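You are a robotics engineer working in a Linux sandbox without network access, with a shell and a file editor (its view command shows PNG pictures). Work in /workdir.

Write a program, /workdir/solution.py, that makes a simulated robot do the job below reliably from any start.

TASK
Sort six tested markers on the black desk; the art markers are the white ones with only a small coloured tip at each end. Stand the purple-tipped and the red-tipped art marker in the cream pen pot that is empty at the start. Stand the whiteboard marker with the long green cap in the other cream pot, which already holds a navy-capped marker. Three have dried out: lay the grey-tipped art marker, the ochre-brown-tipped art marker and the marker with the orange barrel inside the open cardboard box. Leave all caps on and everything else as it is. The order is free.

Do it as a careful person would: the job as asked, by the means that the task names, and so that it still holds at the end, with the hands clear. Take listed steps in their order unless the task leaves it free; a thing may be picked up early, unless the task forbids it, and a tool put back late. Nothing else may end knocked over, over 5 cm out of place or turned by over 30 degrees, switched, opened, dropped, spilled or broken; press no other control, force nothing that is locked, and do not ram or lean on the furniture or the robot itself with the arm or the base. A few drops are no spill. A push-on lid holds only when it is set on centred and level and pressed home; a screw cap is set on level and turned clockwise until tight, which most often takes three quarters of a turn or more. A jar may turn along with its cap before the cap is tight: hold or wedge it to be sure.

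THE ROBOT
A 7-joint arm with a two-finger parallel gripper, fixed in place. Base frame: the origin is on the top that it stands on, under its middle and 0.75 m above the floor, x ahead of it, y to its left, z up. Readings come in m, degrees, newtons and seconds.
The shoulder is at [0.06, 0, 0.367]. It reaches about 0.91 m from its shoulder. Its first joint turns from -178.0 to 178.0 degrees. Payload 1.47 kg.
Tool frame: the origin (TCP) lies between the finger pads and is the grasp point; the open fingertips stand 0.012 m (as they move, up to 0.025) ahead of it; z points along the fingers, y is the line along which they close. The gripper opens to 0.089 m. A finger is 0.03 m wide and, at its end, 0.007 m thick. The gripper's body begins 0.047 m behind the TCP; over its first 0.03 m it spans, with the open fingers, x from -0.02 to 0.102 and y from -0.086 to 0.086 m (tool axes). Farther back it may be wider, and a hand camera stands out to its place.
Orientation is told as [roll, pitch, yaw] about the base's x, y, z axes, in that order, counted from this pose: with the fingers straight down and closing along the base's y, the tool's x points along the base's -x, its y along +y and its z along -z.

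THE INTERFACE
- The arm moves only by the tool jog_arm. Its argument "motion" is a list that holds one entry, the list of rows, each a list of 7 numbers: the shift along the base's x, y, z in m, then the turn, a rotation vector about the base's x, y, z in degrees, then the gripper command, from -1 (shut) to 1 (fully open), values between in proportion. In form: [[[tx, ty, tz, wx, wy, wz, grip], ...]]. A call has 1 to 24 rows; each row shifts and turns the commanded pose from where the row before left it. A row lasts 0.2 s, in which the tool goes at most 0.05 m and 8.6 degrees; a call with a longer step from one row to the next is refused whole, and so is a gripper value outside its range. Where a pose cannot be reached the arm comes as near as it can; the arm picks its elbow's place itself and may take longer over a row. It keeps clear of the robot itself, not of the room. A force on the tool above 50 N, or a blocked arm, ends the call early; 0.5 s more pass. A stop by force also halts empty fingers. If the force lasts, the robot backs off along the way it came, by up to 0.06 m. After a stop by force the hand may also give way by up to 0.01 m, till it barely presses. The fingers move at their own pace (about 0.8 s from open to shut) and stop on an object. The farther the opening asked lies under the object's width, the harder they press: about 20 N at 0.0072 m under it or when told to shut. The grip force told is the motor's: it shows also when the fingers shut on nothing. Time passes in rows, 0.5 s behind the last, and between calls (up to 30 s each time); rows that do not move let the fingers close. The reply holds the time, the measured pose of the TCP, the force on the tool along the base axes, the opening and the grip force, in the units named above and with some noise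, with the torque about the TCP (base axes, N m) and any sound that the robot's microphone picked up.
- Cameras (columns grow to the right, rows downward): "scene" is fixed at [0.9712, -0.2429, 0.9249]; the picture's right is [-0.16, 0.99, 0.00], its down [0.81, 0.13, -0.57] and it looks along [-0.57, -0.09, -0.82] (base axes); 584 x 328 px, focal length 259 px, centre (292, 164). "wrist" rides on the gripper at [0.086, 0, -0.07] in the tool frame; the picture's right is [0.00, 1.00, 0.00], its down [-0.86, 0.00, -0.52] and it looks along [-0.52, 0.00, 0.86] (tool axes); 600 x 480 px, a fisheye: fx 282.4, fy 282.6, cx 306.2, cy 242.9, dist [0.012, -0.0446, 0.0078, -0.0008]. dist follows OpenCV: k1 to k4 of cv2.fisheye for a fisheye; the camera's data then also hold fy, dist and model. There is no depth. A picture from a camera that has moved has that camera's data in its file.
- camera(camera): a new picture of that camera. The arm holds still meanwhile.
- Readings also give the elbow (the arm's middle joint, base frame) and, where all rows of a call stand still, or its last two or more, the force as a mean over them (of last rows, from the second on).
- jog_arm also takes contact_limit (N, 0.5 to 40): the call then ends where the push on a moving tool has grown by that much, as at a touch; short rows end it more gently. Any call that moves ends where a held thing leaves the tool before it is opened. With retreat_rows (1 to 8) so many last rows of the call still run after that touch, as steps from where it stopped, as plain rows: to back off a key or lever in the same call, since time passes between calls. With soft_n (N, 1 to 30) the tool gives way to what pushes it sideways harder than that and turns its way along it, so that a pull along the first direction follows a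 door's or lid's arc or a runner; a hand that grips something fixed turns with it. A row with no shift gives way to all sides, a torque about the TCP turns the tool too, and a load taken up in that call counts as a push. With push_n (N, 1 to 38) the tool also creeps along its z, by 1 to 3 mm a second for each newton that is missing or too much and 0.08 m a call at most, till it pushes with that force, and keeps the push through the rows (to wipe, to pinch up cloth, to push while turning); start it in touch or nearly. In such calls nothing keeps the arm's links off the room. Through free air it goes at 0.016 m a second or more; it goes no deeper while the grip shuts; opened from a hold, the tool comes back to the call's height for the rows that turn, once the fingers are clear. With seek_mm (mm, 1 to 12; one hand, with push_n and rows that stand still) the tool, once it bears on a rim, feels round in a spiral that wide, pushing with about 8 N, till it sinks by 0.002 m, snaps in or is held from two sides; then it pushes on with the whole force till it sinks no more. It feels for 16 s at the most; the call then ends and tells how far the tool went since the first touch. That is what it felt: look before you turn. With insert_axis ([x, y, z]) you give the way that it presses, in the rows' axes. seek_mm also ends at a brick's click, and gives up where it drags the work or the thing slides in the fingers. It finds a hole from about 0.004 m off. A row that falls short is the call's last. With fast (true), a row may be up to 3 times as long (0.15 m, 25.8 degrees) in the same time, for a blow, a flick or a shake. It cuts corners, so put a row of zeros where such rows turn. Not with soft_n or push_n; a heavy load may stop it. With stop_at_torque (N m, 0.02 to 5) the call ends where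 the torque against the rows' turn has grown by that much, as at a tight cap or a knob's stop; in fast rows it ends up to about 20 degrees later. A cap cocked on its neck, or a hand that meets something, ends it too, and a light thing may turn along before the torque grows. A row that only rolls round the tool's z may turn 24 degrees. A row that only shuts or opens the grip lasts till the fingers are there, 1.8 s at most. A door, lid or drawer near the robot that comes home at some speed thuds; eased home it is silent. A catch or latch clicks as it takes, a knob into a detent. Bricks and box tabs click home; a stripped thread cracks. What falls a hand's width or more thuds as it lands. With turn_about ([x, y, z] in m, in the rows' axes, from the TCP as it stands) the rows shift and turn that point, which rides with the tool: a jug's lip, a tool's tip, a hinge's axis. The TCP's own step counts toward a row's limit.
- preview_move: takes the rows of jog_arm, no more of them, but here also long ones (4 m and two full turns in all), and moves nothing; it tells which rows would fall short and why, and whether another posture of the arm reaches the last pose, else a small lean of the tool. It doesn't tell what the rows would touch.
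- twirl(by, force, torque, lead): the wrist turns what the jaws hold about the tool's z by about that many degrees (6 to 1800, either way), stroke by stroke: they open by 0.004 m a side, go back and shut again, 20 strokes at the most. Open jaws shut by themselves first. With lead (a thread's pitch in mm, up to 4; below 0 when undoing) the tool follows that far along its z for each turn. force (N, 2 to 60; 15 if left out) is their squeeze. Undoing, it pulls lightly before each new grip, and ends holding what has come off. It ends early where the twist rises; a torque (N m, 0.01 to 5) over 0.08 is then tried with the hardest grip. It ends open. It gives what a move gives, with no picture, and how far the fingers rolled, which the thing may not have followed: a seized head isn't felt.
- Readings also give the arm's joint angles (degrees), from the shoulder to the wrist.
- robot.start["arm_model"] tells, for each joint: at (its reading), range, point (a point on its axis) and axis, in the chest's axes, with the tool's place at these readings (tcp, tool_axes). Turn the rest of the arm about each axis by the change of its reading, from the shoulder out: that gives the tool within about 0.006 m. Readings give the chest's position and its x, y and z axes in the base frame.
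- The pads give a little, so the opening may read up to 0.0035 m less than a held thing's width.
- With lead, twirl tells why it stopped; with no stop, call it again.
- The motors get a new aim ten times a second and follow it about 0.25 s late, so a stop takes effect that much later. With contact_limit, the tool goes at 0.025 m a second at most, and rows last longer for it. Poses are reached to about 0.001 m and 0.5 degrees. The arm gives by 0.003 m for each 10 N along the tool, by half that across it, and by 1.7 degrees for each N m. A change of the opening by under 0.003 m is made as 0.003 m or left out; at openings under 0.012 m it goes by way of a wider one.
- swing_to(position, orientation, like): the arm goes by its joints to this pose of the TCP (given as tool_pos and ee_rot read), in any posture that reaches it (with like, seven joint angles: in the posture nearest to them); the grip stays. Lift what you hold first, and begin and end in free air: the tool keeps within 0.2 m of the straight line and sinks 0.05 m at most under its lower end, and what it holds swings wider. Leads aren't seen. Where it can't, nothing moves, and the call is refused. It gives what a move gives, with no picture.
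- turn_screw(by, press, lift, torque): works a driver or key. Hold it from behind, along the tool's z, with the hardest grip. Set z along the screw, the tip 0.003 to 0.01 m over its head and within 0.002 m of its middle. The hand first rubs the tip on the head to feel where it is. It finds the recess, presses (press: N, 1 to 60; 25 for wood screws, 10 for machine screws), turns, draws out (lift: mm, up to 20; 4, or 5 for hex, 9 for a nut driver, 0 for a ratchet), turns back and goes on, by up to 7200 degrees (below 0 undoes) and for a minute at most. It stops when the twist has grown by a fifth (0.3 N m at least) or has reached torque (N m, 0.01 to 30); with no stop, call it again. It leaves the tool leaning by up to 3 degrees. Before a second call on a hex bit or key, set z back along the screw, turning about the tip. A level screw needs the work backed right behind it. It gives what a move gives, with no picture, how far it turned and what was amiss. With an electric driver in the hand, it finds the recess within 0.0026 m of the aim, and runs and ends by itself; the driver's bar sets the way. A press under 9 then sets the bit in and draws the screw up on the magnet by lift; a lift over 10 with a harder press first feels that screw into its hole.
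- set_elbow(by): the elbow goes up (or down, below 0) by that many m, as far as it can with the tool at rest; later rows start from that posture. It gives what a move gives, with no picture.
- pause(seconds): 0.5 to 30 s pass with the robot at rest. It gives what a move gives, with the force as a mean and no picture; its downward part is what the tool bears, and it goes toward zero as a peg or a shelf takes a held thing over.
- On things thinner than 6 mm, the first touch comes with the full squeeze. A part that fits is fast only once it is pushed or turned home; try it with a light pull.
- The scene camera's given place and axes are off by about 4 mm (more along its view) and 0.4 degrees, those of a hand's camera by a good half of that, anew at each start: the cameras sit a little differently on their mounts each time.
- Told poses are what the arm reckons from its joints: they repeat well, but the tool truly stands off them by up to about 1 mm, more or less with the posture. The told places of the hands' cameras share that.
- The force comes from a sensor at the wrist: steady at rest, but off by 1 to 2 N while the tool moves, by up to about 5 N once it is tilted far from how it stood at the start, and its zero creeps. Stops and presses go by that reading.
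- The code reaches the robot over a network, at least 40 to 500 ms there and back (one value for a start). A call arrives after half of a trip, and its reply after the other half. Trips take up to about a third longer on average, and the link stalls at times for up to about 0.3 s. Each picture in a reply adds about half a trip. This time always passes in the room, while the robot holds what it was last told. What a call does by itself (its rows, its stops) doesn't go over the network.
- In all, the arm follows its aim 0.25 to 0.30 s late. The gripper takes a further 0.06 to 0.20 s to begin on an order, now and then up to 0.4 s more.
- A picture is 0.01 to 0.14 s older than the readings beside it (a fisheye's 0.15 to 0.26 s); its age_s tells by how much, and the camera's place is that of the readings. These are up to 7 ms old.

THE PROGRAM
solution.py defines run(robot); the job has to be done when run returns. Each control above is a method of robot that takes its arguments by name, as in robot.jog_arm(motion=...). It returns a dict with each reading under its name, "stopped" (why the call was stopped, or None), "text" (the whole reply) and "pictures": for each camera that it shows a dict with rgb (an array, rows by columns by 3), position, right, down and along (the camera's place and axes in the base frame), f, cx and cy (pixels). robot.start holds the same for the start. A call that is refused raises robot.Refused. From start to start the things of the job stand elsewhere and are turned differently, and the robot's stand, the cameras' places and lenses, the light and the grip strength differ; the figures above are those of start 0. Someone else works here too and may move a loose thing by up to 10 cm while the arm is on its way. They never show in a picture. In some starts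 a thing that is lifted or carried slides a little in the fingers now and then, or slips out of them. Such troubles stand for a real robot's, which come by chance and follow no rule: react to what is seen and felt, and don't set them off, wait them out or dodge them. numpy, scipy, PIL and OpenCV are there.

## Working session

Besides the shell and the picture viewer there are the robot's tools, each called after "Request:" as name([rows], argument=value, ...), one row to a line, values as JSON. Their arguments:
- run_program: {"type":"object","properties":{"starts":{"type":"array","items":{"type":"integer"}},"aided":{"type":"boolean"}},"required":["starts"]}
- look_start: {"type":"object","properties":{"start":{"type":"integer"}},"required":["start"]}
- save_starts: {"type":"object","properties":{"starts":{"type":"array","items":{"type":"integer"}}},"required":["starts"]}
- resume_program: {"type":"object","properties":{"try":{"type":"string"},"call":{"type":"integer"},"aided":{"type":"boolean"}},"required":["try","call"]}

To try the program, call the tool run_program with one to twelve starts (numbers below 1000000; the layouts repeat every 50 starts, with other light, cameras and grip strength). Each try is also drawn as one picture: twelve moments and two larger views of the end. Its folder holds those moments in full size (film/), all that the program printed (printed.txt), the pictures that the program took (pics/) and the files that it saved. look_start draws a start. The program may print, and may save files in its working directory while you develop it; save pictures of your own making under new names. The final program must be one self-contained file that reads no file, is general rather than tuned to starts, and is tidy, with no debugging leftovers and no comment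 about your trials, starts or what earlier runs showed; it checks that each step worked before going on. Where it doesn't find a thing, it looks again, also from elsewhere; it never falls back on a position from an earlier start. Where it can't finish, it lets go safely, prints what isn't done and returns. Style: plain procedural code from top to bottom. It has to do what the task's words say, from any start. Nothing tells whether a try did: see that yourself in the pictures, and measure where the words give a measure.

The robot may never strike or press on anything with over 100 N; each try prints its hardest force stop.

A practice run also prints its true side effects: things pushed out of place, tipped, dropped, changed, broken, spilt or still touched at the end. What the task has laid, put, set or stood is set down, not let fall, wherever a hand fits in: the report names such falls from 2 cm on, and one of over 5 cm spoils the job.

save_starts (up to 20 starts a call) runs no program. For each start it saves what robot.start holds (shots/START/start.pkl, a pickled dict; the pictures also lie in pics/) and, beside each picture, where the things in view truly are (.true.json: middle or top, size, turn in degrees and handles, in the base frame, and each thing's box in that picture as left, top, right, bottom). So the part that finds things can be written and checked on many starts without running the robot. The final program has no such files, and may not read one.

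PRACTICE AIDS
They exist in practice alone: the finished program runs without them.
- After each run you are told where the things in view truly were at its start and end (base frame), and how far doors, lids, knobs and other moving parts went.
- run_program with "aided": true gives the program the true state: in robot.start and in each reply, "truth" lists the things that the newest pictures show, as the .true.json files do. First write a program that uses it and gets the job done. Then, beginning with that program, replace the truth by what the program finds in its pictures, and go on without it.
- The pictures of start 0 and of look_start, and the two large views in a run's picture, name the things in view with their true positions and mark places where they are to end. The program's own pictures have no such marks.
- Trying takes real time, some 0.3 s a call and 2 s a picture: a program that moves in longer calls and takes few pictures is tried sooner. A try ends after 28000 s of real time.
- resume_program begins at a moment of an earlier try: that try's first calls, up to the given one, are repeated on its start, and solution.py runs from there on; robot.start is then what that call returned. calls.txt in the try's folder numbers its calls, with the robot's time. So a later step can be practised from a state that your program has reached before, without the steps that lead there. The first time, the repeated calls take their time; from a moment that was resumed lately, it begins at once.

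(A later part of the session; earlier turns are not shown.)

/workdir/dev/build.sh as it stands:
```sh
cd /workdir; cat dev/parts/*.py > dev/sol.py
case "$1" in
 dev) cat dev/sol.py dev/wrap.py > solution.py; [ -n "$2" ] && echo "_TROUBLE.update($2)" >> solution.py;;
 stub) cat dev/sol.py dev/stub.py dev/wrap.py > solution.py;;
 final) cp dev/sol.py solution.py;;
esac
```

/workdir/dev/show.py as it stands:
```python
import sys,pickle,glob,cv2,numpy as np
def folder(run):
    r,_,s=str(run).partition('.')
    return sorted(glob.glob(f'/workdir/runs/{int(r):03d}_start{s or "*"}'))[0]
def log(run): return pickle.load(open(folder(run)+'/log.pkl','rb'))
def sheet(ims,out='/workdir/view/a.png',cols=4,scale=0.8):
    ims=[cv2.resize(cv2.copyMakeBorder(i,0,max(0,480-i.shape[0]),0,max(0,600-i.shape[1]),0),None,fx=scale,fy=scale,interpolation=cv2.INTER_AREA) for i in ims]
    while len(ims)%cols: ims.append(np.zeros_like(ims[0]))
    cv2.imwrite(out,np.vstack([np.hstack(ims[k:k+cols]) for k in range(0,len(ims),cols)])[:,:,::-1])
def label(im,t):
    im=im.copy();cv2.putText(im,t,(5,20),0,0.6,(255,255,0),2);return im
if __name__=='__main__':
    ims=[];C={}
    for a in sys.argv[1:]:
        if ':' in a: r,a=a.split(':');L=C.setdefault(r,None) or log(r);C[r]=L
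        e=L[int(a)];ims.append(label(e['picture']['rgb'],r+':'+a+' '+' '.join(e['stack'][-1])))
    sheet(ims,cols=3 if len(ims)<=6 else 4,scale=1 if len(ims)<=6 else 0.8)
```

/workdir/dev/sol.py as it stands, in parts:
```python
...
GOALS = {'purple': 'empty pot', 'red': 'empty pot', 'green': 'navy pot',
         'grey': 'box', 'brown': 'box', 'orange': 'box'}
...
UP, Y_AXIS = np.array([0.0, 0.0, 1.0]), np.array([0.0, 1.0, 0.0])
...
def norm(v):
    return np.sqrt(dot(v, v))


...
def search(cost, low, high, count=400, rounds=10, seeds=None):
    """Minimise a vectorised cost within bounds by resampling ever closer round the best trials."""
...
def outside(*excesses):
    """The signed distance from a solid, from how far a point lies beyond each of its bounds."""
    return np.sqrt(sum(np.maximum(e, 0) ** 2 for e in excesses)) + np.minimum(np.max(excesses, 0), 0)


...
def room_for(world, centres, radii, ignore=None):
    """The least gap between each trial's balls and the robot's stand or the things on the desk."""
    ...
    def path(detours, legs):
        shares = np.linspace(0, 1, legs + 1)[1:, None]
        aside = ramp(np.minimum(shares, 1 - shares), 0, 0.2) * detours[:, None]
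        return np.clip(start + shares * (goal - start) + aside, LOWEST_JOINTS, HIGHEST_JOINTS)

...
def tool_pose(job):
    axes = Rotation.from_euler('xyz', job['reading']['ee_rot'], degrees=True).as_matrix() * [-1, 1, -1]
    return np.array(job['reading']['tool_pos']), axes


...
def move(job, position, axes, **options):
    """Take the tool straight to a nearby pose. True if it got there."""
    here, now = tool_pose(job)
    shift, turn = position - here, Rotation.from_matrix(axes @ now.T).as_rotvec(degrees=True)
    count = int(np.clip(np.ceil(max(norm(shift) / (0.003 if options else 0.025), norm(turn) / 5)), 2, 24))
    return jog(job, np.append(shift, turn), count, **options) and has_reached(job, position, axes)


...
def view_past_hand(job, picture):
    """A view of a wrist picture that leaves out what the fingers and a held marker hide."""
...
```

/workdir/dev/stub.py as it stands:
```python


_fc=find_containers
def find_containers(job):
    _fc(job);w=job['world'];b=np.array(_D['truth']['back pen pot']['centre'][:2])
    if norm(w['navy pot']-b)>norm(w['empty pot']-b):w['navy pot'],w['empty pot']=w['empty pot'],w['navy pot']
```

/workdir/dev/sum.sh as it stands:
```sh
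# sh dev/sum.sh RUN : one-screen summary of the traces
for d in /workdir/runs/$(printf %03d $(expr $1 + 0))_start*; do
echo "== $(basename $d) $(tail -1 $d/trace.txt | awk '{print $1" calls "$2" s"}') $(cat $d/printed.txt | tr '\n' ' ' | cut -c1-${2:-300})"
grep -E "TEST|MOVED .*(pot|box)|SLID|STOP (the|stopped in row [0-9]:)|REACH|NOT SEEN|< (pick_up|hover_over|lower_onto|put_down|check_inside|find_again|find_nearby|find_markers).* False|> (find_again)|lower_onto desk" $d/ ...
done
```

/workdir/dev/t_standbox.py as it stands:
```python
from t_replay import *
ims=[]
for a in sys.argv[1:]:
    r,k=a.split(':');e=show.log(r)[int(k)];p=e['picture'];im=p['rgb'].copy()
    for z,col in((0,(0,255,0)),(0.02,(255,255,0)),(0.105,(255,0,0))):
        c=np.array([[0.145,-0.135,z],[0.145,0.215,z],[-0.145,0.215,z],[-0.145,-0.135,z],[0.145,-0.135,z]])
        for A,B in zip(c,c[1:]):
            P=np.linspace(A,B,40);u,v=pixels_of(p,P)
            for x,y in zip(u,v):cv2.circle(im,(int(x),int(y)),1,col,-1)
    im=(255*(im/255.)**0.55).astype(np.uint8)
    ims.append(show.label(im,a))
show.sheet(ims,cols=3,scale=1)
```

Request:
run_program(starts=[306,314,317,324,330,338,300,327,311,381])

```text
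start 306: the program ran to its end; ended at 543 s after 236 calls; force stops 0; side effects: none; picture: runs/022_start306/film.png
truly, at the start (base frame, m): purple-tipped art marker middle [0.64, 0.07, 0.007], turned 0.0 degrees; front pen pot middle [0.915, 0.214, 0.057], turned -130.0 degrees; green-capped Fernsteep whiteboard marker middle [0.73, 0.082, 0.008], turned 0.0 degrees; back pen pot middle [0.807, 0.378, 0.057], turned 20.0 degrees; brown-tipped art marker middle [0.82, 0.03, 0.007], turned 0.0 degrees; cardboard box top [0.292, 0.12, 0.003], turned 97.0 degrees; orange permanent marker middle [0.56, 0.082, 0.008], turned 0.0 degrees; grey-tipped art marker middle [0.89, 0.03, 0.007], turned 0.0 degrees; red-tipped art marker middle [0.69, -0.06, 0.007], turned 90.0 degrees; chisel end cap middle [0.438, 0.4, 0.007], turned -176.0 degrees; chisel end cap middle [0.454, 0.4, 0.007], turned -176.0 degrees; chisel end cap middle [0.486, 0.401, 0.007], turned -177.0 degrees; chisel end cap middle [0.502, 0.401, 0.007], turned -178.0 degrees; chisel end cap middle [0.518, 0.401, 0.007], turned -178.0 degrees; navy-capped Dolmiska whiteboard marker middle [0.385, 0.448, 0.008], turned 4.0 degrees; black-capped Inkwold whiteboard marker middle [0.367, 0.446, 0.008], turned 4.0 degrees
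truly, at the end (base frame, m): purple-tipped art marker middle [0.916, 0.208, 0.079], turned -89.0 degrees; front pen pot middle [0.915, 0.214, 0.057], turned -130.0 degrees; green-capped Fernsteep whiteboard marker middle [0.795, 0.378, 0.074], turned 97.0 degrees; back pen pot middle [0.807, 0.378, 0.057], turned 20.0 degrees; brown-tipped art marker middle [0.313, 0.124, 0.011], turned -173.0 degrees; cardboard box top [0.296, 0.121, 0.003], turned 97.0 degrees; orange permanent marker middle [0.273, 0.118, 0.012], turned -174.0 degrees; grey-tipped art marker middle [0.288, 0.121, 0.011], turned 6.0 degrees; red-tipped art marker middle [0.9, 0.226, 0.079], turned -82.0 degrees; chisel end cap middle [0.306, 0.183, 0.011], turned 7.0 degrees; fine end cap middle [0.282, 0.181, 0.011], turned 6.0 degrees; cardboard box middle [0.296, 0.121, 0.023], turned 97.0 degrees; fine end cap middle [0.321, 0.064, 0.011], turned -173.0 degrees; chisel end cap middle [0.294, 0.061, 0.011], turned -174.0 degrees; marker cap middle [0.279, 0.057, 0.012], turned -174.0 degrees; chisel end cap middle [0.438, 0.4, 0.007], turned -176.0 degrees
cpu 49 real 688

start 314: the program ran to its end; ended at 374 s after 210 calls; force stops 0; side effects: none; picture: runs/022_start314/film.png
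truly, at the start (base frame, m): purple-tipped art marker middle [0.51, 0.23, 0.007], turned 180.0 degrees; front pen pot middle [0.303, 0.103, 0.057], turned 150.0 degrees; green-capped Fernsteep whiteboard marker middle [0.42, 0.217, 0.008], turned 180.0 degrees; back pen pot middle [0.342, -0.078, 0.057], turned -160.0 degrees; brown-tipped art marker middle [0.33, 0.27, 0.007], turned 180.0 degrees; cardboard box top [0.845, 0.199, 0.003], turned 60.0 degrees; orange permanent marker middle [0.59, 0.217, 0.008], turned 180.0 degrees; grey-tipped art marker middle [0.26, 0.27, 0.007], turned 180.0 degrees; red-tipped art marker middle [0.46, 0.36, 0.007], turned -90.0 degrees; marker cap middle [0.319, -0.103, 0.118], turned 180.0 degrees; navy-capped Dolmiska whiteboard marker middle [0.327, -0.078, 0.066], turned 180.0 degrees; black-capped Inkwold pocket-clip whiteboard marker middle [0.454, -0.155, 0.008], turned -179.0 degrees; red-capped Inkwold pocket-clip whiteboard marker middle [0.471, -0.15, 0.008], turned -179.0 degrees; blue-capped Inkwold pocket-clip whiteboard marker middle [0.489, -0.155, 0.008], turned -179.0 degrees; chisel end cap middle [0.504, -0.101, 0.007], turned 1.0 degrees; chisel end cap middle [0.52, -0.1, 0.007], turned 1.0 degrees
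truly, at the end (base frame, m): purple-tipped art marker middle [0.307, 0.099, 0.08], turned -64.0 degrees; front pen pot middle [0.303, 0.103, 0.057], turned 150.0 degrees; green-capped Fernsteep whiteboard marker middle [0.344, -0.067, 0.061], turned 119.0 degrees; back pen pot middle [0.342, -0.078, 0.057], turned -160.0 degrees; brown-tipped art marker middle [0.851, 0.197, 0.011], turned -33.0 degrees; cardboard box top [0.842, 0.2, 0.003], turned 59.0 degrees; orange permanent marker middle [0.874, 0.183, 0.012], turned 148.0 degrees; grey-tipped art marker middle [0.829, 0.208, 0.011], turned -33.0 degrees; red-tipped art marker middle [0.288, 0.114, 0.079], turned -148.0 degrees; chisel end cap middle [0.307, 0.099, 0.14], turned 116.0 degrees; fine end cap middle [0.288, 0.114, 0.14], turned -148.0 degrees; marker cap middle [0.32, -0.058, 0.107], turned 119.0 degrees; marker cap middle [0.318, -0.103, 0.118], turned -179.0 degrees; navy-capped Dolmiska whiteboard marker middle [0.326, -0.078, 0.066], turned -179.0 degrees; chisel end cap middle [0.504, -0.101, 0.007], turned 1.0 degrees; chisel end cap middle [0.52, -0.1, 0.007], turned 1.0 degrees
cpu 39 real 548

start 317: the program ran to its end; ended at 380 s after 218 calls; force stops 0; side effects: none; picture: runs/022_start317/film.png
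truly, at the start (base frame, m): purple-tipped art marker middle [0.54, 0.07, 0.007], turned 0.0 degrees; front pen pot middle [0.761, 0.228, 0.057], turned 35.0 degrees; green-capped Fernsteep whiteboard marker middle [0.63, 0.082, 0.008], turned 0.0 degrees; back pen pot middle [0.707, 0.378, 0.057], turned 20.0 degrees; brown-tipped art marker middle [0.72, 0.03, 0.007], turned 0.0 degrees; cardboard box top [0.324, 0.014, 0.003], turned 8.0 degrees; orange permanent marker middle [0.46, 0.082, 0.008], turned 0.0 degrees; grey-tipped art marker middle [0.79, 0.03, 0.007], turned 0.0 degrees; red-tipped art marker middle [0.59, -0.06, 0.007], turned 90.0 degrees; chisel end cap middle [0.354, 0.4, 0.007], turned -176.0 degrees; chisel end cap middle [0.338, 0.4, 0.007], turned -176.0 degrees; chisel end cap middle [0.386, 0.401, 0.007], turned -177.0 degrees; chisel end cap middle [0.402, 0.401, 0.007], turned -178.0 degrees; yellow-tipped art marker middle [0.349, 0.46, 0.007], turned 4.0 degrees; teal-tipped art marker middle [0.333, 0.46, 0.007], turned 4.0 degrees; green-tipped art marker middle [0.382, 0.461, 0.007], turned 3.0 degrees
truly, at the end (base frame, m): purple-tipped art marker middle [0.783, 0.228, 0.079], turned -76.0 degrees; front pen pot middle [0.761, 0.228, 0.057], turned 35.0 degrees; back pen pot middle [0.707, 0.378, 0.057], turned 20.0 degrees; brown-tipped art marker middle [0.33, -0.014, 0.011], turned 97.0 degrees; cardboard box top [0.326, 0.014, 0.003], turned 5.0 degrees; orange permanent marker middle [0.326, 0.038, 0.012], turned 93.0 degrees; grey-tipped art marker middle [0.326, 0.007, 0.012], turned -85.0 degrees; red-tipped art marker middle [0.749, 0.23, 0.079], turned -77.0 degrees; chisel end cap middle [0.389, -0.007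, 0.011], turned -83.0 degrees; fine end cap middle [0.386, 0.013, 0.012], turned -85.0 degrees; cardboard box middle [0.326, 0.014, 0.023], turned 5.0 degrees; fine end cap middle [0.27, -0.022, 0.011], turned 97.0 degrees; chisel end cap middle [0.266, 0.002, 0.012], turned 95.0 degrees; marker cap middle [0.266, 0.035, 0.012], turned 93.0 degrees; spare paper sheet middle [0.45, 0.275, 0.0], its own corners [[0.3, 0.173, 0.0], [0.597, 0.168, 0.0], [0.601, 0.378, 0.0], [0.304, 0.383, 0.0]], 100% lying open; paper sheet middle [0.448, 0.278, 0.001], its own corners [[0.3, 0.173, 0.0], [0.597, 0.174, 0.002], [0.596, 0.383, 0.002], [0.299, 0.383, 0.001]], 100% lying open
cpu 43 real 547

start 324: the program ran to its end; ended at 393 s after 207 calls; force stops 0; side effects: none; picture: runs/022_start324/film.png
truly, at the start (base frame, m): purple-tipped art marker middle [0.51, 0.28, 0.007], turned 180.0 degrees; front pen pot middle [0.307, 0.114, 0.057], turned -180.0 degrees; green-capped Fernsteep whiteboard marker middle [0.42, 0.267, 0.008], turned 180.0 degrees; back pen pot middle [0.343, -0.028, 0.057], turned -160.0 degrees; brown-tipped art marker middle [0.33, 0.32, 0.007], turned 180.0 degrees; cardboard box top [0.82, 0.341, 0.003], turned 17.0 degrees; orange permanent marker middle [0.59, 0.267, 0.008], turned 180.0 degrees; grey-tipped art marker middle [0.26, 0.32, 0.007], turned 180.0 degrees; red-tipped art marker middle [0.46, 0.41, 0.007], turned -90.0 degrees; chisel end cap middle [0.26, 0.38, 0.007], turned 0.0 degrees; chisel end cap middle [0.33, 0.38, 0.007], turned 0.0 degrees; fine end cap middle [0.26, 0.26, 0.007], turned 180.0 degrees; chisel end cap middle [0.4, 0.41, 0.007], turned 90.0 degrees; fine end cap middle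 [0.33, 0.26, 0.007], turned 180.0 degrees; marker cap middle [0.42, 0.214, 0.008], turned 180.0 degrees; chisel end cap middle [0.51, 0.34, 0.007], turned 0.0 degrees
truly, at the end (base frame, m): purple-tipped art marker middle [0.307, 0.117, 0.08], turned -62.0 degrees; front pen pot middle [0.307, 0.114, 0.057], turned -180.0 degrees; green-capped Fernsteep whiteboard marker middle [0.347, -0.034, 0.064], turned 139.0 degrees; back pen pot middle [0.342, -0.028, 0.057], turned -160.0 degrees; brown-tipped art marker middle [0.82, 0.35, 0.011], turned -72.0 degrees; cardboard box top [0.821, 0.341, 0.003], turned 16.0 degrees; orange permanent marker middle [0.814, 0.37, 0.012], turned -74.0 degrees; grey-tipped art marker middle [0.832, 0.314, 0.011], turned -74.0 degrees; red-tipped art marker middle [0.31, 0.098, 0.079], turned 63.0 degrees; chisel end cap middle [0.307, 0.117, 0.14], turned 118.0 degrees; fine end cap middle [0.31, 0.098, 0.14], turned 63.0 degrees; marker cap middle [0.334, -0.043, 0.115], turned 139.0 degrees; marker cap middle [0.319, -0.053, 0.118], turned -180.0 degrees; navy-capped Dolmiska whiteboard marker middle [0.327, -0.028, 0.066], turned -180.0 degrees; chisel end cap middle [0.504, -0.051, 0.007], turned 1.0 degrees; chisel end cap middle [0.52, -0.05, 0.007], turned 1.0 degrees
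cpu 39 real 570

start 330: the program ran to its end; ended at 481 s after 220 calls; force stops 0; side effects: none; picture: runs/022_start330/film.png
truly, at the start (base frame, m): purple-tipped art marker middle [0.54, 0.07, 0.007], turned 0.0 degrees; front pen pot middle [0.8, 0.211, 0.057], turned -57.0 degrees; green-capped Fernsteep whiteboard marker middle [0.63, 0.082, 0.008], turned 0.0 degrees; back pen pot middle [0.707, 0.378, 0.057], turned 20.0 degrees; brown-tipped art marker middle [0.72, 0.03, 0.007], turned 0.0 degrees; cardboard box top [0.277, -0.032, 0.003], turned -72.0 degrees; orange permanent marker middle [0.46, 0.082, 0.008], turned 0.0 degrees; grey-tipped art marker middle [0.79, 0.03, 0.007], turned 0.0 degrees; red-tipped art marker middle [0.59, -0.06, 0.007], turned 90.0 degrees; chisel end cap middle [0.386, 0.401, 0.007], turned -177.0 degrees; chisel end cap middle [0.402, 0.401, 0.007], turned -178.0 degrees; chisel end cap middle [0.354, 0.4, 0.007], turned -176.0 degrees; chisel end cap middle [0.418, 0.401, 0.007], turned -178.0 degrees; chisel end cap middle [0.338, 0.4, 0.007], turned -176.0 degrees; chisel end cap middle [0.434, 0.404, 0.007], turned -178.0 degrees; chisel end cap middle [0.45, 0.401, 0.007], turned -178.0 degrees
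truly, at the end (base frame, m): purple-tipped art marker middle [0.811, 0.216, 0.079], turned -81.0 degrees; front pen pot middle [0.8, 0.211, 0.057], turned -57.0 degrees; green-capped Fernsteep whiteboard marker middle [0.691, 0.381, 0.065], turned 2.0 degrees; back pen pot middle [0.707, 0.378, 0.057], turned 20.0 degrees; brown-tipped art marker middle [0.303, -0.022, 0.011], turned 20.0 degrees; cardboard box top [0.28, -0.031, 0.003], turned -72.0 degrees; orange permanent marker middle [0.25, -0.037, 0.012], turned -161.0 degrees; grey-tipped art marker middle [0.27, -0.029, 0.012], turned -160.0 degrees; red-tipped art marker middle [0.784, 0.208, 0.079], turned -71.0 degrees; chisel end cap middle [0.323, -0.079, 0.011], turned -160.0 degrees; fine end cap middle [0.29, -0.086, 0.012], turned -160.0 degrees; cardboard box middle [0.28, -0.031, 0.023], turned -72.0 degrees; marker cap middle [0.27, -0.094, 0.012], turned -161.0 degrees; fine end cap middle [0.282, 0.034, 0.011], turned 20.0 degrees; chisel end cap middle [0.25, 0.027, 0.012], turned 20.0 degrees; spare paper sheet middle [0.45, 0.275, 0.0], its own corners [[0.3, 0.173, 0.0], [0.597, 0.168, 0.0], [0.601, 0.378, 0.0], [0.304, 0.383, 0.0]], 100% lying open
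cpu 44 real 653

start 338: the program ran to its end; ended at 403 s after 230 calls; force stops 0; side effects: none; picture: runs/022_start338/film.png
truly, at the start (base frame, m): purple-tipped art marker middle [0.431, -0.332, 0.007], turned -45.0 degrees; front pen pot middle [0.683, -0.418, 0.057], turned 107.0 degrees; green-capped Fernsteep whiteboard marker middle [0.504, -0.387, 0.008], turned -45.0 degrees; back pen pot middle [0.767, -0.233, 0.057], turned -25.0 degrees; brown-tipped art marker middle [0.53, -0.488, 0.007], turned -45.0 degrees; cardboard box top [0.135, -0.19, 0.003], turned 52.0 degrees; orange permanent marker middle [0.384, -0.267, 0.008], turned -45.0 degrees; grey-tipped art marker middle [0.58, -0.537, 0.007], turned -45.0 degrees; red-tipped art marker middle [0.375, -0.46, 0.007], turned 45.0 degrees
truly, at the end (base frame, m): purple-tipped art marker middle [0.687, -0.428, 0.079], turned -122.0 degrees; front pen pot middle [0.683, -0.418, 0.057], turned 107.0 degrees; green-capped Fernsteep whiteboard marker middle [0.765, -0.218, 0.065], turned -36.0 degrees; back pen pot middle [0.767, -0.233, 0.057], turned -25.0 degrees; brown-tipped art marker middle [0.116, -0.182, 0.011], turned 142.0 degrees; cardboard box top [0.137, -0.192, 0.003], turned 53.0 degrees; orange permanent marker middle [0.151, -0.207, 0.012], turned -39.0 degrees; grey-tipped art marker middle [0.139, -0.195, 0.011], turned 141.0 degrees; red-tipped art marker middle [0.669, -0.404, 0.079], turned -127.0 degrees; chisel end cap middle [0.101, -0.242, 0.011], turned -39.0 degrees; fine end cap middle [0.078, -0.229, 0.011], turned 142.0 degrees; cardboard box middle [0.137, -0.192, 0.023], turned 53.0 degrees; marker cap middle [0.19, -0.16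, 0.012], turned -39.0 degrees; chisel end cap middle [0.153, -0.135, 0.011], turned -38.0 degrees; fine end cap middle [0.177, -0.149, 0.011], turned 141.0 degrees
cpu 44 real 584

start 300: the program ran to its end; ended at 400 s after 221 calls; force stops 0; side effects: none; picture: runs/022_start300/film.png
truly, at the start (base frame, m): purple-tipped art marker middle [0.431, -0.332, 0.007], turned -45.0 degrees; front pen pot middle [0.707, -0.436, 0.057], turned 76.0 degrees; green-capped Fernsteep whiteboard marker middle [0.504, -0.387, 0.008], turned -45.0 degrees; back pen pot middle [0.767, -0.233, 0.057], turned -25.0 degrees; brown-tipped art marker middle [0.53, -0.488, 0.007], turned -45.0 degrees; cardboard box top [0.207, -0.161, 0.003], turned 41.0 degrees; orange permanent marker middle [0.384, -0.267, 0.008], turned -45.0 degrees; grey-tipped art marker middle [0.58, -0.537, 0.007], turned -45.0 degrees; red-tipped art marker middle [0.375, -0.46, 0.007], turned 45.0 degrees; chisel end cap middle [0.521, 0.044, 0.007], turned 139.0 degrees; chisel end cap middle [0.533, 0.033, 0.007], turned 139.0 degrees; black-capped Inkwold whiteboard marker middle [0.504, 0.127, 0.008], turned -41.0 degrees; navy-capped Dolmiska whiteboard marker middle [0.519, 0.116, 0.008], turned -41.0 degrees; chisel end cap middle [0.556, 0.011, 0.007], turned 138.0 degrees; chisel end cap middle [0.568, -0.001, 0.007], turned 137.0 degrees; teal-tipped art marker middle [0.56, 0.09, 0.007], turned -41.0 degrees
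truly, at the end (base frame, m): front pen pot middle [0.707, -0.436, 0.057], turned 76.0 degrees; green-capped Fernsteep whiteboard marker middle [0.767, -0.218, 0.065], turned -38.0 degrees; back pen pot middle [0.767, -0.233, 0.057], turned -25.0 degrees; brown-tipped art marker middle [0.207, -0.166, 0.011], turned -51.0 degrees; cardboard box top [0.21, -0.165, 0.003], turned 40.0 degrees; orange permanent marker middle [0.19, -0.139, 0.012], turned 128.0 degrees; grey-tipped art marker middle [0.223, -0.174, 0.011], turned -51.0 degrees; red-tipped art marker middle [0.694, -0.441, 0.079], turned -115.0 degrees; fine end cap middle [0.27, -0.136, 0.011], turned -51.0 degrees; fine end cap middle [0.254, -0.128, 0.011], turned -51.0 degrees; cardboard box middle [0.21, -0.165, 0.023], turned 40.0 degrees; chisel end cap middle [0.177, -0.212, 0.011], turned 129.0 degrees; chisel end cap middle [0.16, -0.203, 0.011], turned 129.0 degrees; marker cap middle [0.143, -0.176, 0.012], turned 128.0 degrees; spare paper sheet middle [0.513, -0.124, 0.0], its own corners [[0.334, -0.09, 0.0], [0.541, -0.304, 0.0], [0.692, -0.158, 0.0], [0.485, 0.056, 0.0]], 100% lying open; paper sheet middle [0.514, -0.12, 0.001], its own corners [[0.334, -0.089, 0.0], [0.545, -0.299, 0.002], [0.693, -0.15, 0.002], [0.482, 0.059, 0.001]], 100% lying open
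cpu 42 real 545

start 327: the program ran to its end; ended at 426 s after 235 calls; force stops 0; side effects: none; picture: runs/022_start327/film.png
truly, at the start (base frame, m): purple-tipped art marker middle [0.333, 0.431, 0.007], turned 45.0 degrees; front pen pot middle [0.418, 0.709, 0.057], turned 163.0 degrees; green-capped Fernsteep whiteboard marker middle [0.387, 0.504, 0.008], turned 45.0 degrees; back pen pot middle [0.233, 0.767, 0.057], turned 65.0 degrees; brown-tipped art marker middle [0.488, 0.53, 0.007], turned 45.0 degrees; cardboard box top [0.222, 0.184, 0.003], turned 159.0 degrees; orange permanent marker middle [0.267, 0.384, 0.008], turned 45.0 degrees; grey-tipped art marker middle [0.538, 0.58, 0.007], turned 45.0 degrees; red-tipped art marker middle [0.46, 0.375, 0.007], turned 135.0 degrees; marker cap middle [0.224, 0.426, 0.008], turned 45.0 degrees; paper sheet middle [0.12, 0.513, 0.001], its own corners [[0.09, 0.334, 0.0], [0.299, 0.545, 0.002], [0.151, 0.693, 0.002], [-0.059, 0.482, 0.001]], 100% lying open; spare paper sheet middle [0.124, 0.513, 0.0], its own corners [[0.09, 0.334, 0.0], [0.304, 0.541, 0.0], [0.158, 0.692, 0.0], [-0.056, 0.486, 0.0]], 100% lying open; chisel end cap middle [-0.044, 0.521, 0.007], turned -131.0 degrees; chisel end cap middle [-0.033, 0.533, 0.007], turned -131.0 degrees
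truly, at the end (base frame, m): purple-tipped art marker middle [0.42, 0.724, 0.079], turned -26.0 degrees; front pen pot middle [0.418, 0.709, 0.057], turned 163.0 degrees; back pen pot middle [0.233, 0.767, 0.057], turned 65.0 degrees; brown-tipped art marker middle [0.232, 0.207, 0.011], turned 69.0 degrees; cardboard box top [0.223, 0.186, 0.003], turned 159.0 degrees; orange permanent marker middle [0.211, 0.157, 0.012], turned -112.0 degrees; grey-tipped art marker middle [0.217, 0.174, 0.011], turned -112.0 degrees; red-tipped art marker middle [0.411, 0.693, 0.079], turned -22.0 degrees; chisel end cap middle [0.288, 0.186, 0.011], turned -111.0 degrees; fine end cap middle [0.273, 0.152, 0.011], turned -112.0 degrees; marker cap middle [0.267, 0.134, 0.012], turned -112.0 degrees; cardboard box middle [0.223, 0.186, 0.023], turned 159.0 degrees; fine end cap middle [0.176, 0.229, 0.011], turned 69.0 degrees; chisel end cap middle [0.161, 0.196, 0.011], turned 68.0 degrees; spare paper sheet middle [0.124, 0.513, 0.0], its own corners [[0.09, 0.334, 0.0], [0.304, 0.541, 0.0], [0.158, 0.692, 0.0], [-0.056, 0.486, 0.0]], 100% lying open; paper sheet middle [0.12, 0.513, 0.001], its own corners [[0.09, 0.334, 0.0], [0.299, 0.545, 0.002], [0.151, 0.693, 0.002], [-0.059, 0.482, 0.001]], 100% lying open
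cpu 44 real 591

start 311: the program ran to its end; ended at 377 s after 203 calls; force stops 0; side effects: none; picture: runs/022_start311/film.png
truly, at the start (base frame, m): purple-tipped art marker middle [0.51, 0.23, 0.007], turned 180.0 degrees; front pen pot middle [0.291, 0.073, 0.057], turned 49.0 degrees; green-capped Fernsteep whiteboard marker middle [0.42, 0.217, 0.008], turned 180.0 degrees; back pen pot middle [0.342, -0.078, 0.057], turned -160.0 degrees; brown-tipped art marker middle [0.33, 0.27, 0.007], turned 180.0 degrees; cardboard box top [0.81, 0.29, 0.003], turned 4.0 degrees; orange permanent marker middle [0.59, 0.217, 0.008], turned 180.0 degrees; grey-tipped art marker middle [0.26, 0.27, 0.007], turned 180.0 degrees; red-tipped art marker middle [0.46, 0.36, 0.007], turned -90.0 degrees; marker cap middle [0.319, -0.103, 0.118], turned 180.0 degrees; navy-capped Dolmiska whiteboard marker middle [0.327, -0.078, 0.066], turned 180.0 degrees; chisel end cap middle [0.504, -0.101, 0.007], turned 1.0 degrees; chisel end cap middle [0.52, -0.1, 0.007], turned 1.0 degrees; chisel end cap middle [0.536, -0.1, 0.007], turned 1.0 degrees; chisel end cap middle [0.568, -0.102, 0.007], turned 1.0 degrees; red-capped Inkwold pocket-clip whiteboard marker middle [0.471, -0.15, 0.008], turned -179.0 degrees
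truly, at the end (base frame, m): purple-tipped art marker middle [0.288, 0.07, 0.08], turned -81.0 degrees; front pen pot middle [0.291, 0.073, 0.057], turned 49.0 degrees; green-capped Fernsteep whiteboard marker middle [0.344, -0.08, 0.065], turned 87.0 degrees; back pen pot middle [0.342, -0.078, 0.057], turned -160.0 degrees; brown-tipped art marker middle [0.81, 0.298, 0.011], turned -84.0 degrees; cardboard box top [0.811, 0.292, 0.003], turned 4.0 degrees; orange permanent marker middle [0.807, 0.312, 0.012], turned -84.0 degrees; grey-tipped art marker middle [0.811, 0.27, 0.011], turned -86.0 degrees; red-tipped art marker middle [0.303, 0.089, 0.079], turned 141.0 degrees; fine end cap middle [0.303, 0.089, 0.14], turned 141.0 degrees; chisel end cap middle [0.288, 0.07, 0.14], turned 99.0 degrees; marker cap middle [0.333, -0.081, 0.117], turned 87.0 degrees; marker cap middle [0.319, -0.103, 0.118], turned -180.0 degrees; navy-capped Dolmiska whiteboard marker middle [0.327, -0.078, 0.066], turned -180.0 degrees; chisel end cap middle [0.504, -0.101, 0.007], turned 1.0 degrees; spare paper sheet middle [0.6, 0.025, 0.0], its own corners [[0.75, 0.127, 0.0], [0.453, 0.132, 0.0], [0.449, -0.078, 0.0], [0.746, -0.083, 0.0]], 100% lying open
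cpu 38 real 521

start 381: the program ran to its end; ended at 406 s after 218 calls; force stops 0; side effects: none; picture: runs/022_start381/film.png
truly, at the start (base frame, m): purple-tipped art marker middle [0.54, 0.07, 0.007], turned 0.0 degrees; front pen pot middle [0.8, 0.23, 0.057], turned -40.0 degrees; green-capped Fernsteep whiteboard marker middle [0.63, 0.082, 0.008], turned 0.0 degrees; back pen pot middle [0.707, 0.378, 0.057], turned 20.0 degrees; brown-tipped art marker middle [0.72, 0.03, 0.007], turned 0.0 degrees; cardboard box top [0.295, 0.046, 0.003], turned -170.0 degrees; orange permanent marker middle [0.46, 0.082, 0.008], turned 0.0 degrees; grey-tipped art marker middle [0.79, 0.03, 0.007], turned 0.0 degrees; red-tipped art marker middle [0.59, -0.06, 0.007], turned 90.0 degrees
truly, at the end (base frame, m): purple-tipped art marker middle [0.815, 0.238, 0.079], turned -76.0 degrees; front pen pot middle [0.8, 0.23, 0.057], turned -40.0 degrees; green-capped Fernsteep whiteboard marker middle [0.696, 0.389, 0.065], turned 10.0 degrees; back pen pot middle [0.707, 0.378, 0.057], turned 20.0 degrees; brown-tipped art marker middle [0.294, 0.063, 0.011], turned 102.0 degrees; cardboard box top [0.297, 0.045, 0.003], turned -169.0 degrees; orange permanent marker middle [0.301, 0.019, 0.012], turned 102.0 degrees; grey-tipped art marker middle [0.293, 0.048, 0.011], turned -78.0 degrees; red-tipped art marker middle [0.791, 0.224, 0.079], turned -71.0 degrees; chisel end cap middle [0.352, 0.076, 0.011], turned -78.0 degrees; fine end cap middle [0.352, 0.06, 0.011], turned -78.0 degrees; cardboard box middle [0.297, 0.045, 0.023], turned -169.0 degrees; fine end cap middle [0.235, 0.051, 0.011], turned 102.0 degrees; chisel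 end cap middle [0.235, 0.035, 0.011], turned 102.0 degrees; marker cap middle [0.242, 0.006, 0.012], turned 102.0 degrees; spare paper sheet middle [0.45, 0.275, 0.0], its own corners [[0.3, 0.173, 0.0], [0.597, 0.168, 0.0], [0.601, 0.378, 0.0], [0.304, 0.383, 0.0]], 100% lying open
cpu 43 real 592
```

```bash
cd /workdir; sh dev/sum.sh 22 200 25; grep -h "REFUSED\|SOUND" runs/02[12]*/trace.txt | sed 's/^ *[0-9]* *[0-9.]* *//' | cut -c1-110 | sort | uniq -c | sort -rn | head
```

```text
== 022_start300 221 calls 399.4 s cpu 42 real 545 
== 022_start306 236 calls 542.3 s cpu 49 real 688 
 68 143.5 SLID [[-30.666, -0.0, 5.267], [89.764, 0.0, 96.349]] [[-28.947, 0.0, 4.117], [81.62, 0.0, 106.949]]
== 022_start311 203 calls 376.5 s cpu 38 real 521 
== 022_start314 210 calls 373.9 s cpu 39 real 548 
== 022_start317 218 calls 380.2 s cpu 43 real 547 
100 171.7 SLID [[83.712, -0.0, 104.802], [-28.678, -0.0, 3.959]] [[75.85, 0.0, 111.782], [-28.371, 0.0, 2.517]]
== 022_start324 207 calls 392.4 s cpu 39 real 570 
== 022_start327 235 calls 425.3 s cpu 44 real 591 
== 022_start330 220 calls 479.9 s cpu 44 real 653 
== 022_start338 230 calls 403.4 s cpu 44 real 584 
== 022_start381 218 calls 405.8 s cpu 43 real 592 
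     29 REFUSED swing_to it found no way there; nothing moved
```

```bash
cd /workdir; python - <<'E'
import re,glob,numpy as np,collections
np.set_printoptions(precision=2,suppress=True,linewidth=200)
D=collections.defaultdict(list)
for f in sorted(glob.glob('runs/01[24]_*/trace.txt')+glob.glob('runs/02[12]_*/trace.txt')):
    tag=f.split('/')[1].replace('_start','.');hover=None
    for l in open(f):
        n=l.split()[0] if l.split() else ''
        if m:=re.search(r'> hover_over (\w+)',l):hover=m[1]
        if '< hover_over' in l:hover=None
        if m:=re.search(r'< note_container (.*) True ([\d.]+)',l):D['container '+m[1]].append((float(m[2]),tag+':'+n))
        if m:=re.search(r'< note_container (.*) False',l):
            if not hover:D['container missed'].append((0,tag+':'+n))
        if m:=re.search(r'< has_stayed (.*) (True|False) ?([\d.]*)',l):
            if not hover:D['stayed '+m[1]].append((float(m[3] or 0) if m[2]=='True' else 0,tag+':'+n))
        if m:=re.search(r'< standing_in (\w+) .* ([-\d.]+)\) *$',l):D['standing '+m[1]].append((float(m[2]),tag+':'+n))
        if (m:=re.search(r'< note_marker (\w+) (True|False) ([\d.]+)',l)) and hover==m[1]:D['hover '+m[1]].append((float(m[3]),tag+':'+n))
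        if m:=re.search(r'< plan_(grip|rest) (\w+) .* ([\d.]+)\) *$',l):D['plan '+m[1]+' '+m[2]].append((-float(m[3]),tag+':'+n))
for k in sorted(D):
    v=sorted(D[k]);a=np.array([x for x,_ in v]);print(k,len(v),'p10/50',np.percentile(a,[10,50]),'low',[(round(x,2),t) for x,t in v[:4]])
a=np.array(sorted(x for x,_ in D['standing navy']));print(a[(a>0.15)&(a<0.7)])
E
```

```text
container box 325 p10/50 [0.66 0.79] low [(0.53, '021.304:11'), (0.53, '021.304:56'), (0.54, '012.100:179'), (0.54, '012.100:7')]
container empty pot 220 p10/50 [0.66 0.82] low [(0.51, '021.304:121'), (0.52, '021.303:122'), (0.55, '021.304:105'), (0.55, '021.304:89')]
container navy pot 136 p10/50 [0.56 0.72] low [(0.46, '021.304:158'), (0.48, '012.108:124'), (0.52, '021.303:151'), (0.52, '021.304:19')]
hover brown 59 p10/50 [0.81 0.85] low [(0.79, '012.100:156'), (0.79, '014.109:170'), (0.79, '021.304:162'), (0.79, '021.304:177')]
hover green 44 p10/50 [0.84 0.86] low [(0.83, '014.120:120'), (0.83, '014.121:110'), (0.84, '012.100:118'), (0.84, '012.110:123')]
hover grey 79 p10/50 [0.73 0.8 ] low [(0.41, '021.331:252'), (0.41, '021.331:269'), (0.42, '021.331:214'), (0.43, '021.331:197')]
hover orange 46 p10/50 [0.78 0.83] low [(0.65, '014.126:31'), (0.73, '014.123:31'), (0.74, '012.100:22'), (0.76, '012.116:28')]
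hover purple 44 p10/50 [0.81 0.85] low [(0.78, '012.100:57'), (0.78, '021.303:63'), (0.79, '014.109:58'), (0.8, '021.304:62')]
hover red 44 p10/50 [0.79 0.83] low [(0.76, '012.100:90'), (0.77, '014.109:87'), (0.77, '021.303:96'), (0.77, '021.304:95')]
plan grip brown 59 p10/50 [-118.58   -2.58] low [(-296.66, '021.304:158'), (-294.78, '021.329:154'), (-291.25, '021.303:151'), (-285.33, '022.306:149')]
plan grip green 44 p10/50 [-2.49 -1.33] low [(-3.03, '022.306:120'), (-2.86, '014.118:116'), (-2.71, '014.115:123'), (-2.69, '014.119:120')]
plan grip grey 79 p10/50 [-481.53   -3.22] low [(-671.1, '021.304:205'), (-668.59, '021.303:195'), (-660.93, '021.329:198'), (-656.05, '022.306:193')]
plan grip orange 46 p10/50 [-2.9  -1.79] low [(-4.1, '021.313:25'), (-3.12, '014.123:26'), (-3.1, '021.336:25'), (-3.03, '022.314:28')]
plan grip purple 44 p10/50 [-0.16 -0.12] low [(-0.17, '022.300:52'), (-0.16, '012.100:50'), (-0.16, '012.112:54'), (-0.16, '022.338:49')]
plan grip red 44 p10/50 [-0.68 -0.23] low [(-1.57, '021.336:178'), (-1.25, '022.311:171'), (-0.94, '022.324:175'), (-0.78, '022.314:179')]
plan rest brown 88 p10/50 [-3.   -1.72] low [(-3.8, '014.123:179'), (-3.68, '021.313:93'), (-3.67, '022.338:158'), (-3.65, '021.313:98')]
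plan rest green 92 p10/50 [-0.93 -0.35] low [(-1.47, '014.125:130'), (-1.44, '014.125:127'), (-1.43, '014.126:125'), (-1.3, '014.126:122')]
plan rest grey 90 p10/50 [-2.63 -1.94] low [(-4.24, '021.313:63'), (-4.19, '021.313:68'), (-3.37, '021.303:220'), (-3.34, '021.332:211')]
plan rest orange 108 p10/50 [-2.11 -1.54] low [(-4.21, '021.313:38'), (-3.73, '021.313:34'), (-2.81, '014.118:34'), (-2.79, '021.303:38')]
plan rest purple 88 p10/50 [-0.04 -0.03] low [(-0.04, '012.112:65'), (-0.04, '012.112:72'), (-0.04, '022.317:60'), (-0.04, '021.305:57')]
plan rest red 88 p10/50 [-0.34 -0.04] low [(-0.75, '022.311:183'), (-0.73, '022.311:187'), (-0.54, '022.314:190'), (-0.53, '022.314:194')]
standing green 44 p10/50 [0.71 0.79] low [(0.63, '022.306:149'), (0.65, '012.110:150'), (0.7, '014.107:144'), (0.7, '012.100:151')]
standing navy 180 p10/50 [-0.    0.92] low [(-0.0, '012.100:12'), (-0.0, '012.101:13'), (-0.0, '012.102:16'), (-0.0, '012.108:13')]
standing purple 132 p10/50 [0.9  0.94] low [(0.75, '021.303:122'), (0.85, '012.111:183'), (0.86, '021.331:115'), (0.87, '021.329:123')]
standing red 44 p10/50 [0.92 0.94] low [(0.86, '021.331:115'), (0.86, '022.324:207'), (0.88, '021.313:211'), (0.9, '012.111:199')]
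stayed box 141 p10/50 [0.65 0.77] low [(0.56, '014.128:234'), (0.56, '021.331:304'), (0.56, '022.311:72'), (0.6, '012.110:201')]
stayed empty pot 88 p10/50 [0.61 0.71] low [(0.5, '012.139:187'), (0.51, '022.324:198'), (0.52, '021.313:202'), (0.55, '021.336:203')]
stayed navy pot 44 p10/50 [0.54 0.65] low [(0.5, '021.304:149'), (0.53, '014.107:136'), (0.53, '021.305:137'), (0.54, '012.108:138')]
[]
```

```bash
cd /workdir; python - <<'E'
import sys;sys.path.insert(0,'dev')
import show,cv2
from sol import *
ims=[]
for run,c in (('21.304',11),('21.304',19),('21.304',158),('12.108',124)):
    e=min(show.log(run),key=lambda e:abs(e['call']-c));v=view_past_hand(e['job'],e['picture']);print(run,e['job']['white'])
    ims.append((show.label(e['picture']['rgb'],f'{run}:{c}'),np.uint8(255*np.nan_to_num(np.dstack([v['card'],v['cream'],0*v['cream']])))))
show.sheet([a for a,b in ims]+[b for a,b in ims],cols=4,scale=0.7)
E
```

```text
21.304 [141.83458647 146.16541353 144.        ]
21.304 [141.83458647 146.16541353 144.        ]
21.304 [141.83458647 146.16541353 144.        ]
12.108 [163.87110187 176.89397089 181.23492723]
```

View /workdir/view/a.png

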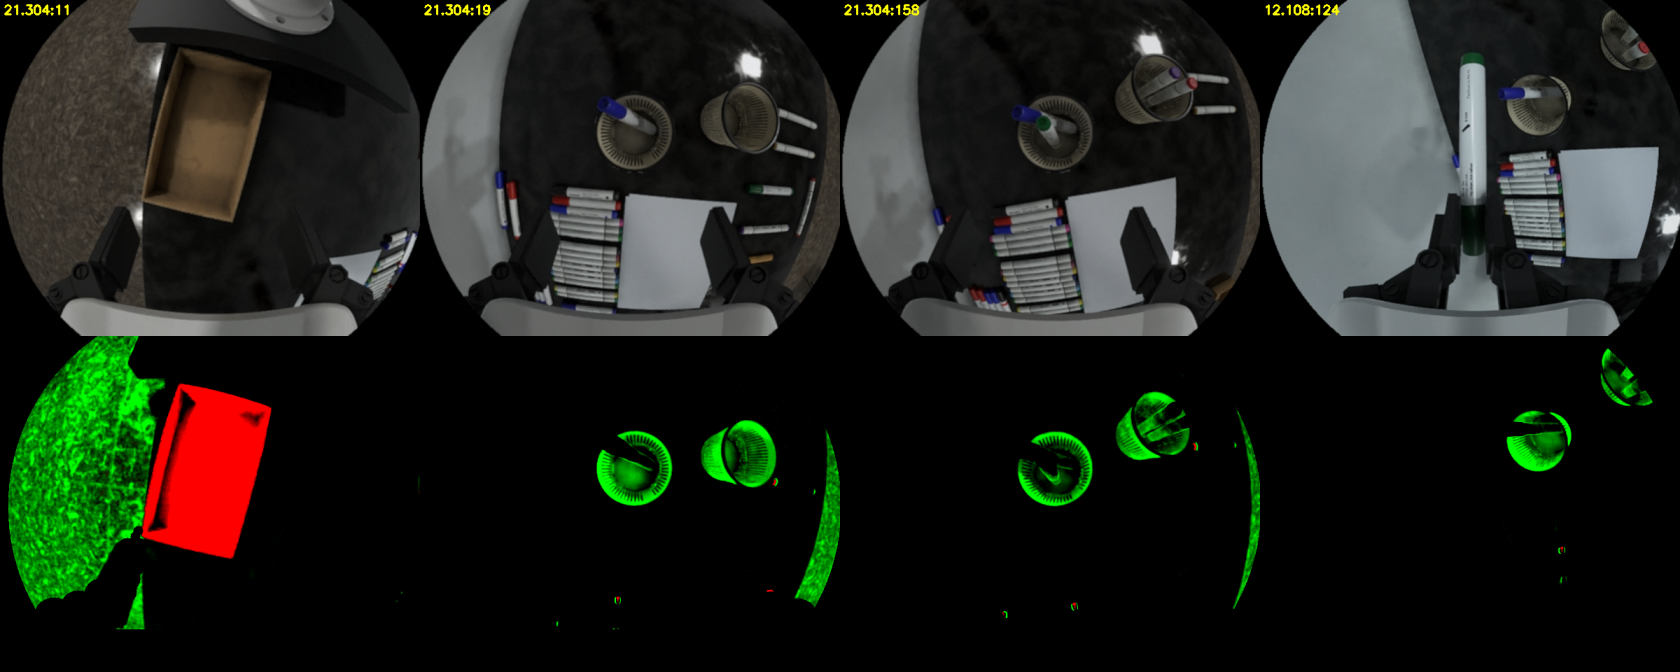

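```bash
cd /workdir; cat dev/t_stand.py | head -20; grep -n "0.085, y" -B3 -A3 dev/parts/3_arm.py; grep -n "0\.085\|0\.16" dev/t_standbox.py | head
```

```text
import sys,time;sys.path.insert(0,'/workdir/dev')
from sol import *;import data,show
np.set_printoptions(precision=2,suppress=True,linewidth=200)
L=show.log(7);s,t=data.start(2);ims=[]
for k,n,ms in ((1,'back',['navy']),(53,'back',['navy']),(121,'back',['navy']),(50,'front',['purple']),(62,'front',['purple','red']),(52,'front',['purple'])):
    e=L[k];v=view_past_hand(e['job'],e['picture']);p=data.pot(t,n);P=pots_in(v,p,0.05)[0][0]
    c,r=map(int,pixels_of(v,np.array([*P,0.08])));cut=lambda im:cv2.resize(im[r-70:r+70,c-70:c+70],None,fx=3,fy=3,interpolation=cv2.INTER_CUBIC)
    im=cut((np.nan_to_num(v['rgb']).clip(0,1)*255).astype(np.uint8));h=hue_of(cv2.GaussianBlur(v['rgb'],(0,0),0.8))
    m=cut((np.nan_to_num(np.dstack([v['pale'],h[...,1]*3,h[...,1]*3])).clip(0,1)*255).astype(np.uint8))
    for name in ms:
        en,sc=standing_in(v,name,P);print(k,name,'%.2f'%sc,np.round(1e3*(en[:,:2]-P)).ravel(),hue_of(sample(v,'rgb',en[1:][None]))[0])
        x,y=pixels_of(v,en);pts=[(int((a-c+70)*3+1),int((b-r+70)*3+1)) for a,b in zip(x,y)];cv2.line(im,*pts,(255,255,0),1);cv2.circle(im,pts[0],5,(0,255,0),1)
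    ims.append(np.vstack([im,m]))
cv2.imwrite('view/a.png',np.hstack(ims)[:,:,::-1])
108-    """The least gap between each trial's balls and the robot's stand or the things on the desk."""
109-    x, y, z = np.moveaxis(centres, -1, 0)
110-    stand = outside(np.abs(x) - 0.143, np.abs(y - 0.04) - 0.175, z - 0.107)
111:    gaps = np.minimum(stand, np.hypot(x + 0.085, y - 0.16) - 0.035)
112-    low = z - radii < 0.22
113-    for name, place in world.items():
114-        near = low & (norm(centres[..., :2] - middle_of(place)[:2]) - radii < 0.16)
```

View /workdir/runs/022_start327/film.png

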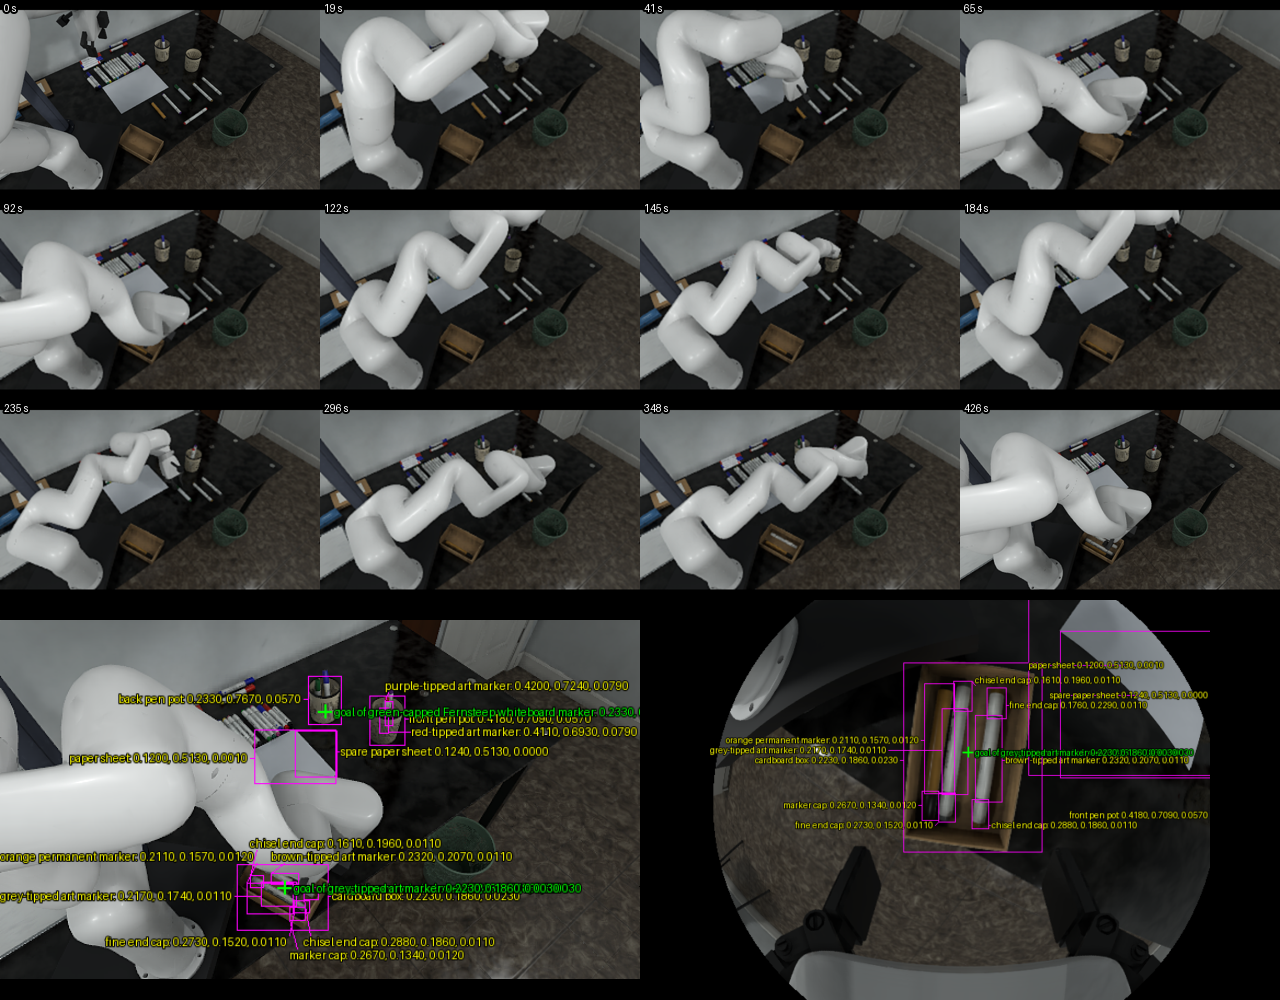

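```bash
cd /workdir; python - <<'E'
import sys; sys.path.insert(0,'dev'); from ed import sub
sub('3','''    x, y, z = np.moveaxis(centres, -1, 0)
    stand = outside(np.abs(x) - 0.143, np.abs(y - 0.04) - 0.175, z - 0.107)
    gaps = np.minimum(stand, np.hypot(x + 0.085, y - 0.16) - 0.035)
    low = z - radii < 0.22
''','''    stand = outside(*np.moveaxis(np.abs(centres - STAND_MIDDLE) - STAND_HALF, -1, 0))
    gaps = np.minimum(stand, norm(centres[..., :2] - MAST_PLACE) - MAST_RADIUS)
    low = centres[..., 2] - radii < 0.22
''')
sub('3','''CAMERA_PLACE, CAMERA_PITCH =''','''STAND_MIDDLE, STAND_HALF = np.array([0.0, 0.04, -0.1]), np.array([0.143, 0.175, 0.207])
MAST_PLACE, MAST_RADIUS = np.array([-0.085, 0.16]), 0.035
CAMERA_PLACE, CAMERA_PITCH =''')
sub('7','''    for name in GOALS:
        if name not in job['inside']:
            print(''','''    position, axes = tool_pose(job)
    move(job, position + 0.08 * UP, axes)
    for name in GOALS:
        if name not in job['inside']:
            print(''')
sub('7','''def run(robot):
''','''def run(robot):
    """Find everything, sort the markers one by one, lift the hand clear and report what is left undone."""
''')
E
sh dev/build.sh final; python dev/unused.py; awk 'length>120' solution.py; wc solution.py; grep -n -i "open(\|print\|debug\|trial\b\|start \|truth" solution.py | cut -c1-140; python - <<'E'
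import sys;sys.path.insert(0,'dev');sys.path.insert(0,'/tmp')
import sol,sol_old,numpy as np
c=np.random.default_rng(0).uniform([-0.4,-0.4,-0.02],[0.5,0.5,0.4],(5000,1,3))
print(np.abs(sol.room_for({},c,0.01)-sol_old.room_for({},c,0.01))[sol_old.room_for({},c,0.01)>-0.05].max())
E
rm -rf dev/parts_v4; cp -r dev/parts dev/parts_v4; cp solution.py dev/final_v4.py
```

```text
unused top ['run']
twice []
outside undefined {'excesses'}
jog undefined {'options'}
move undefined {'options'}
 1365  8703 68603 solution.py
182:    """The mean of each trial's visible samples, lowered when less than that share is visible."""
644:    """The least gap between each trial's balls and the robot's stand or the things on the desk."""
883:    start = present_joints(job)
888:        return np.clip(start + shares * (goal - start) + aside, LOWEST_JOINTS, HIGHEST_JOINTS)
1365:            print(f'Not done: the {name} marker was not seen in the {GOALS[name]}.')
1.1102230246251565e-16
```

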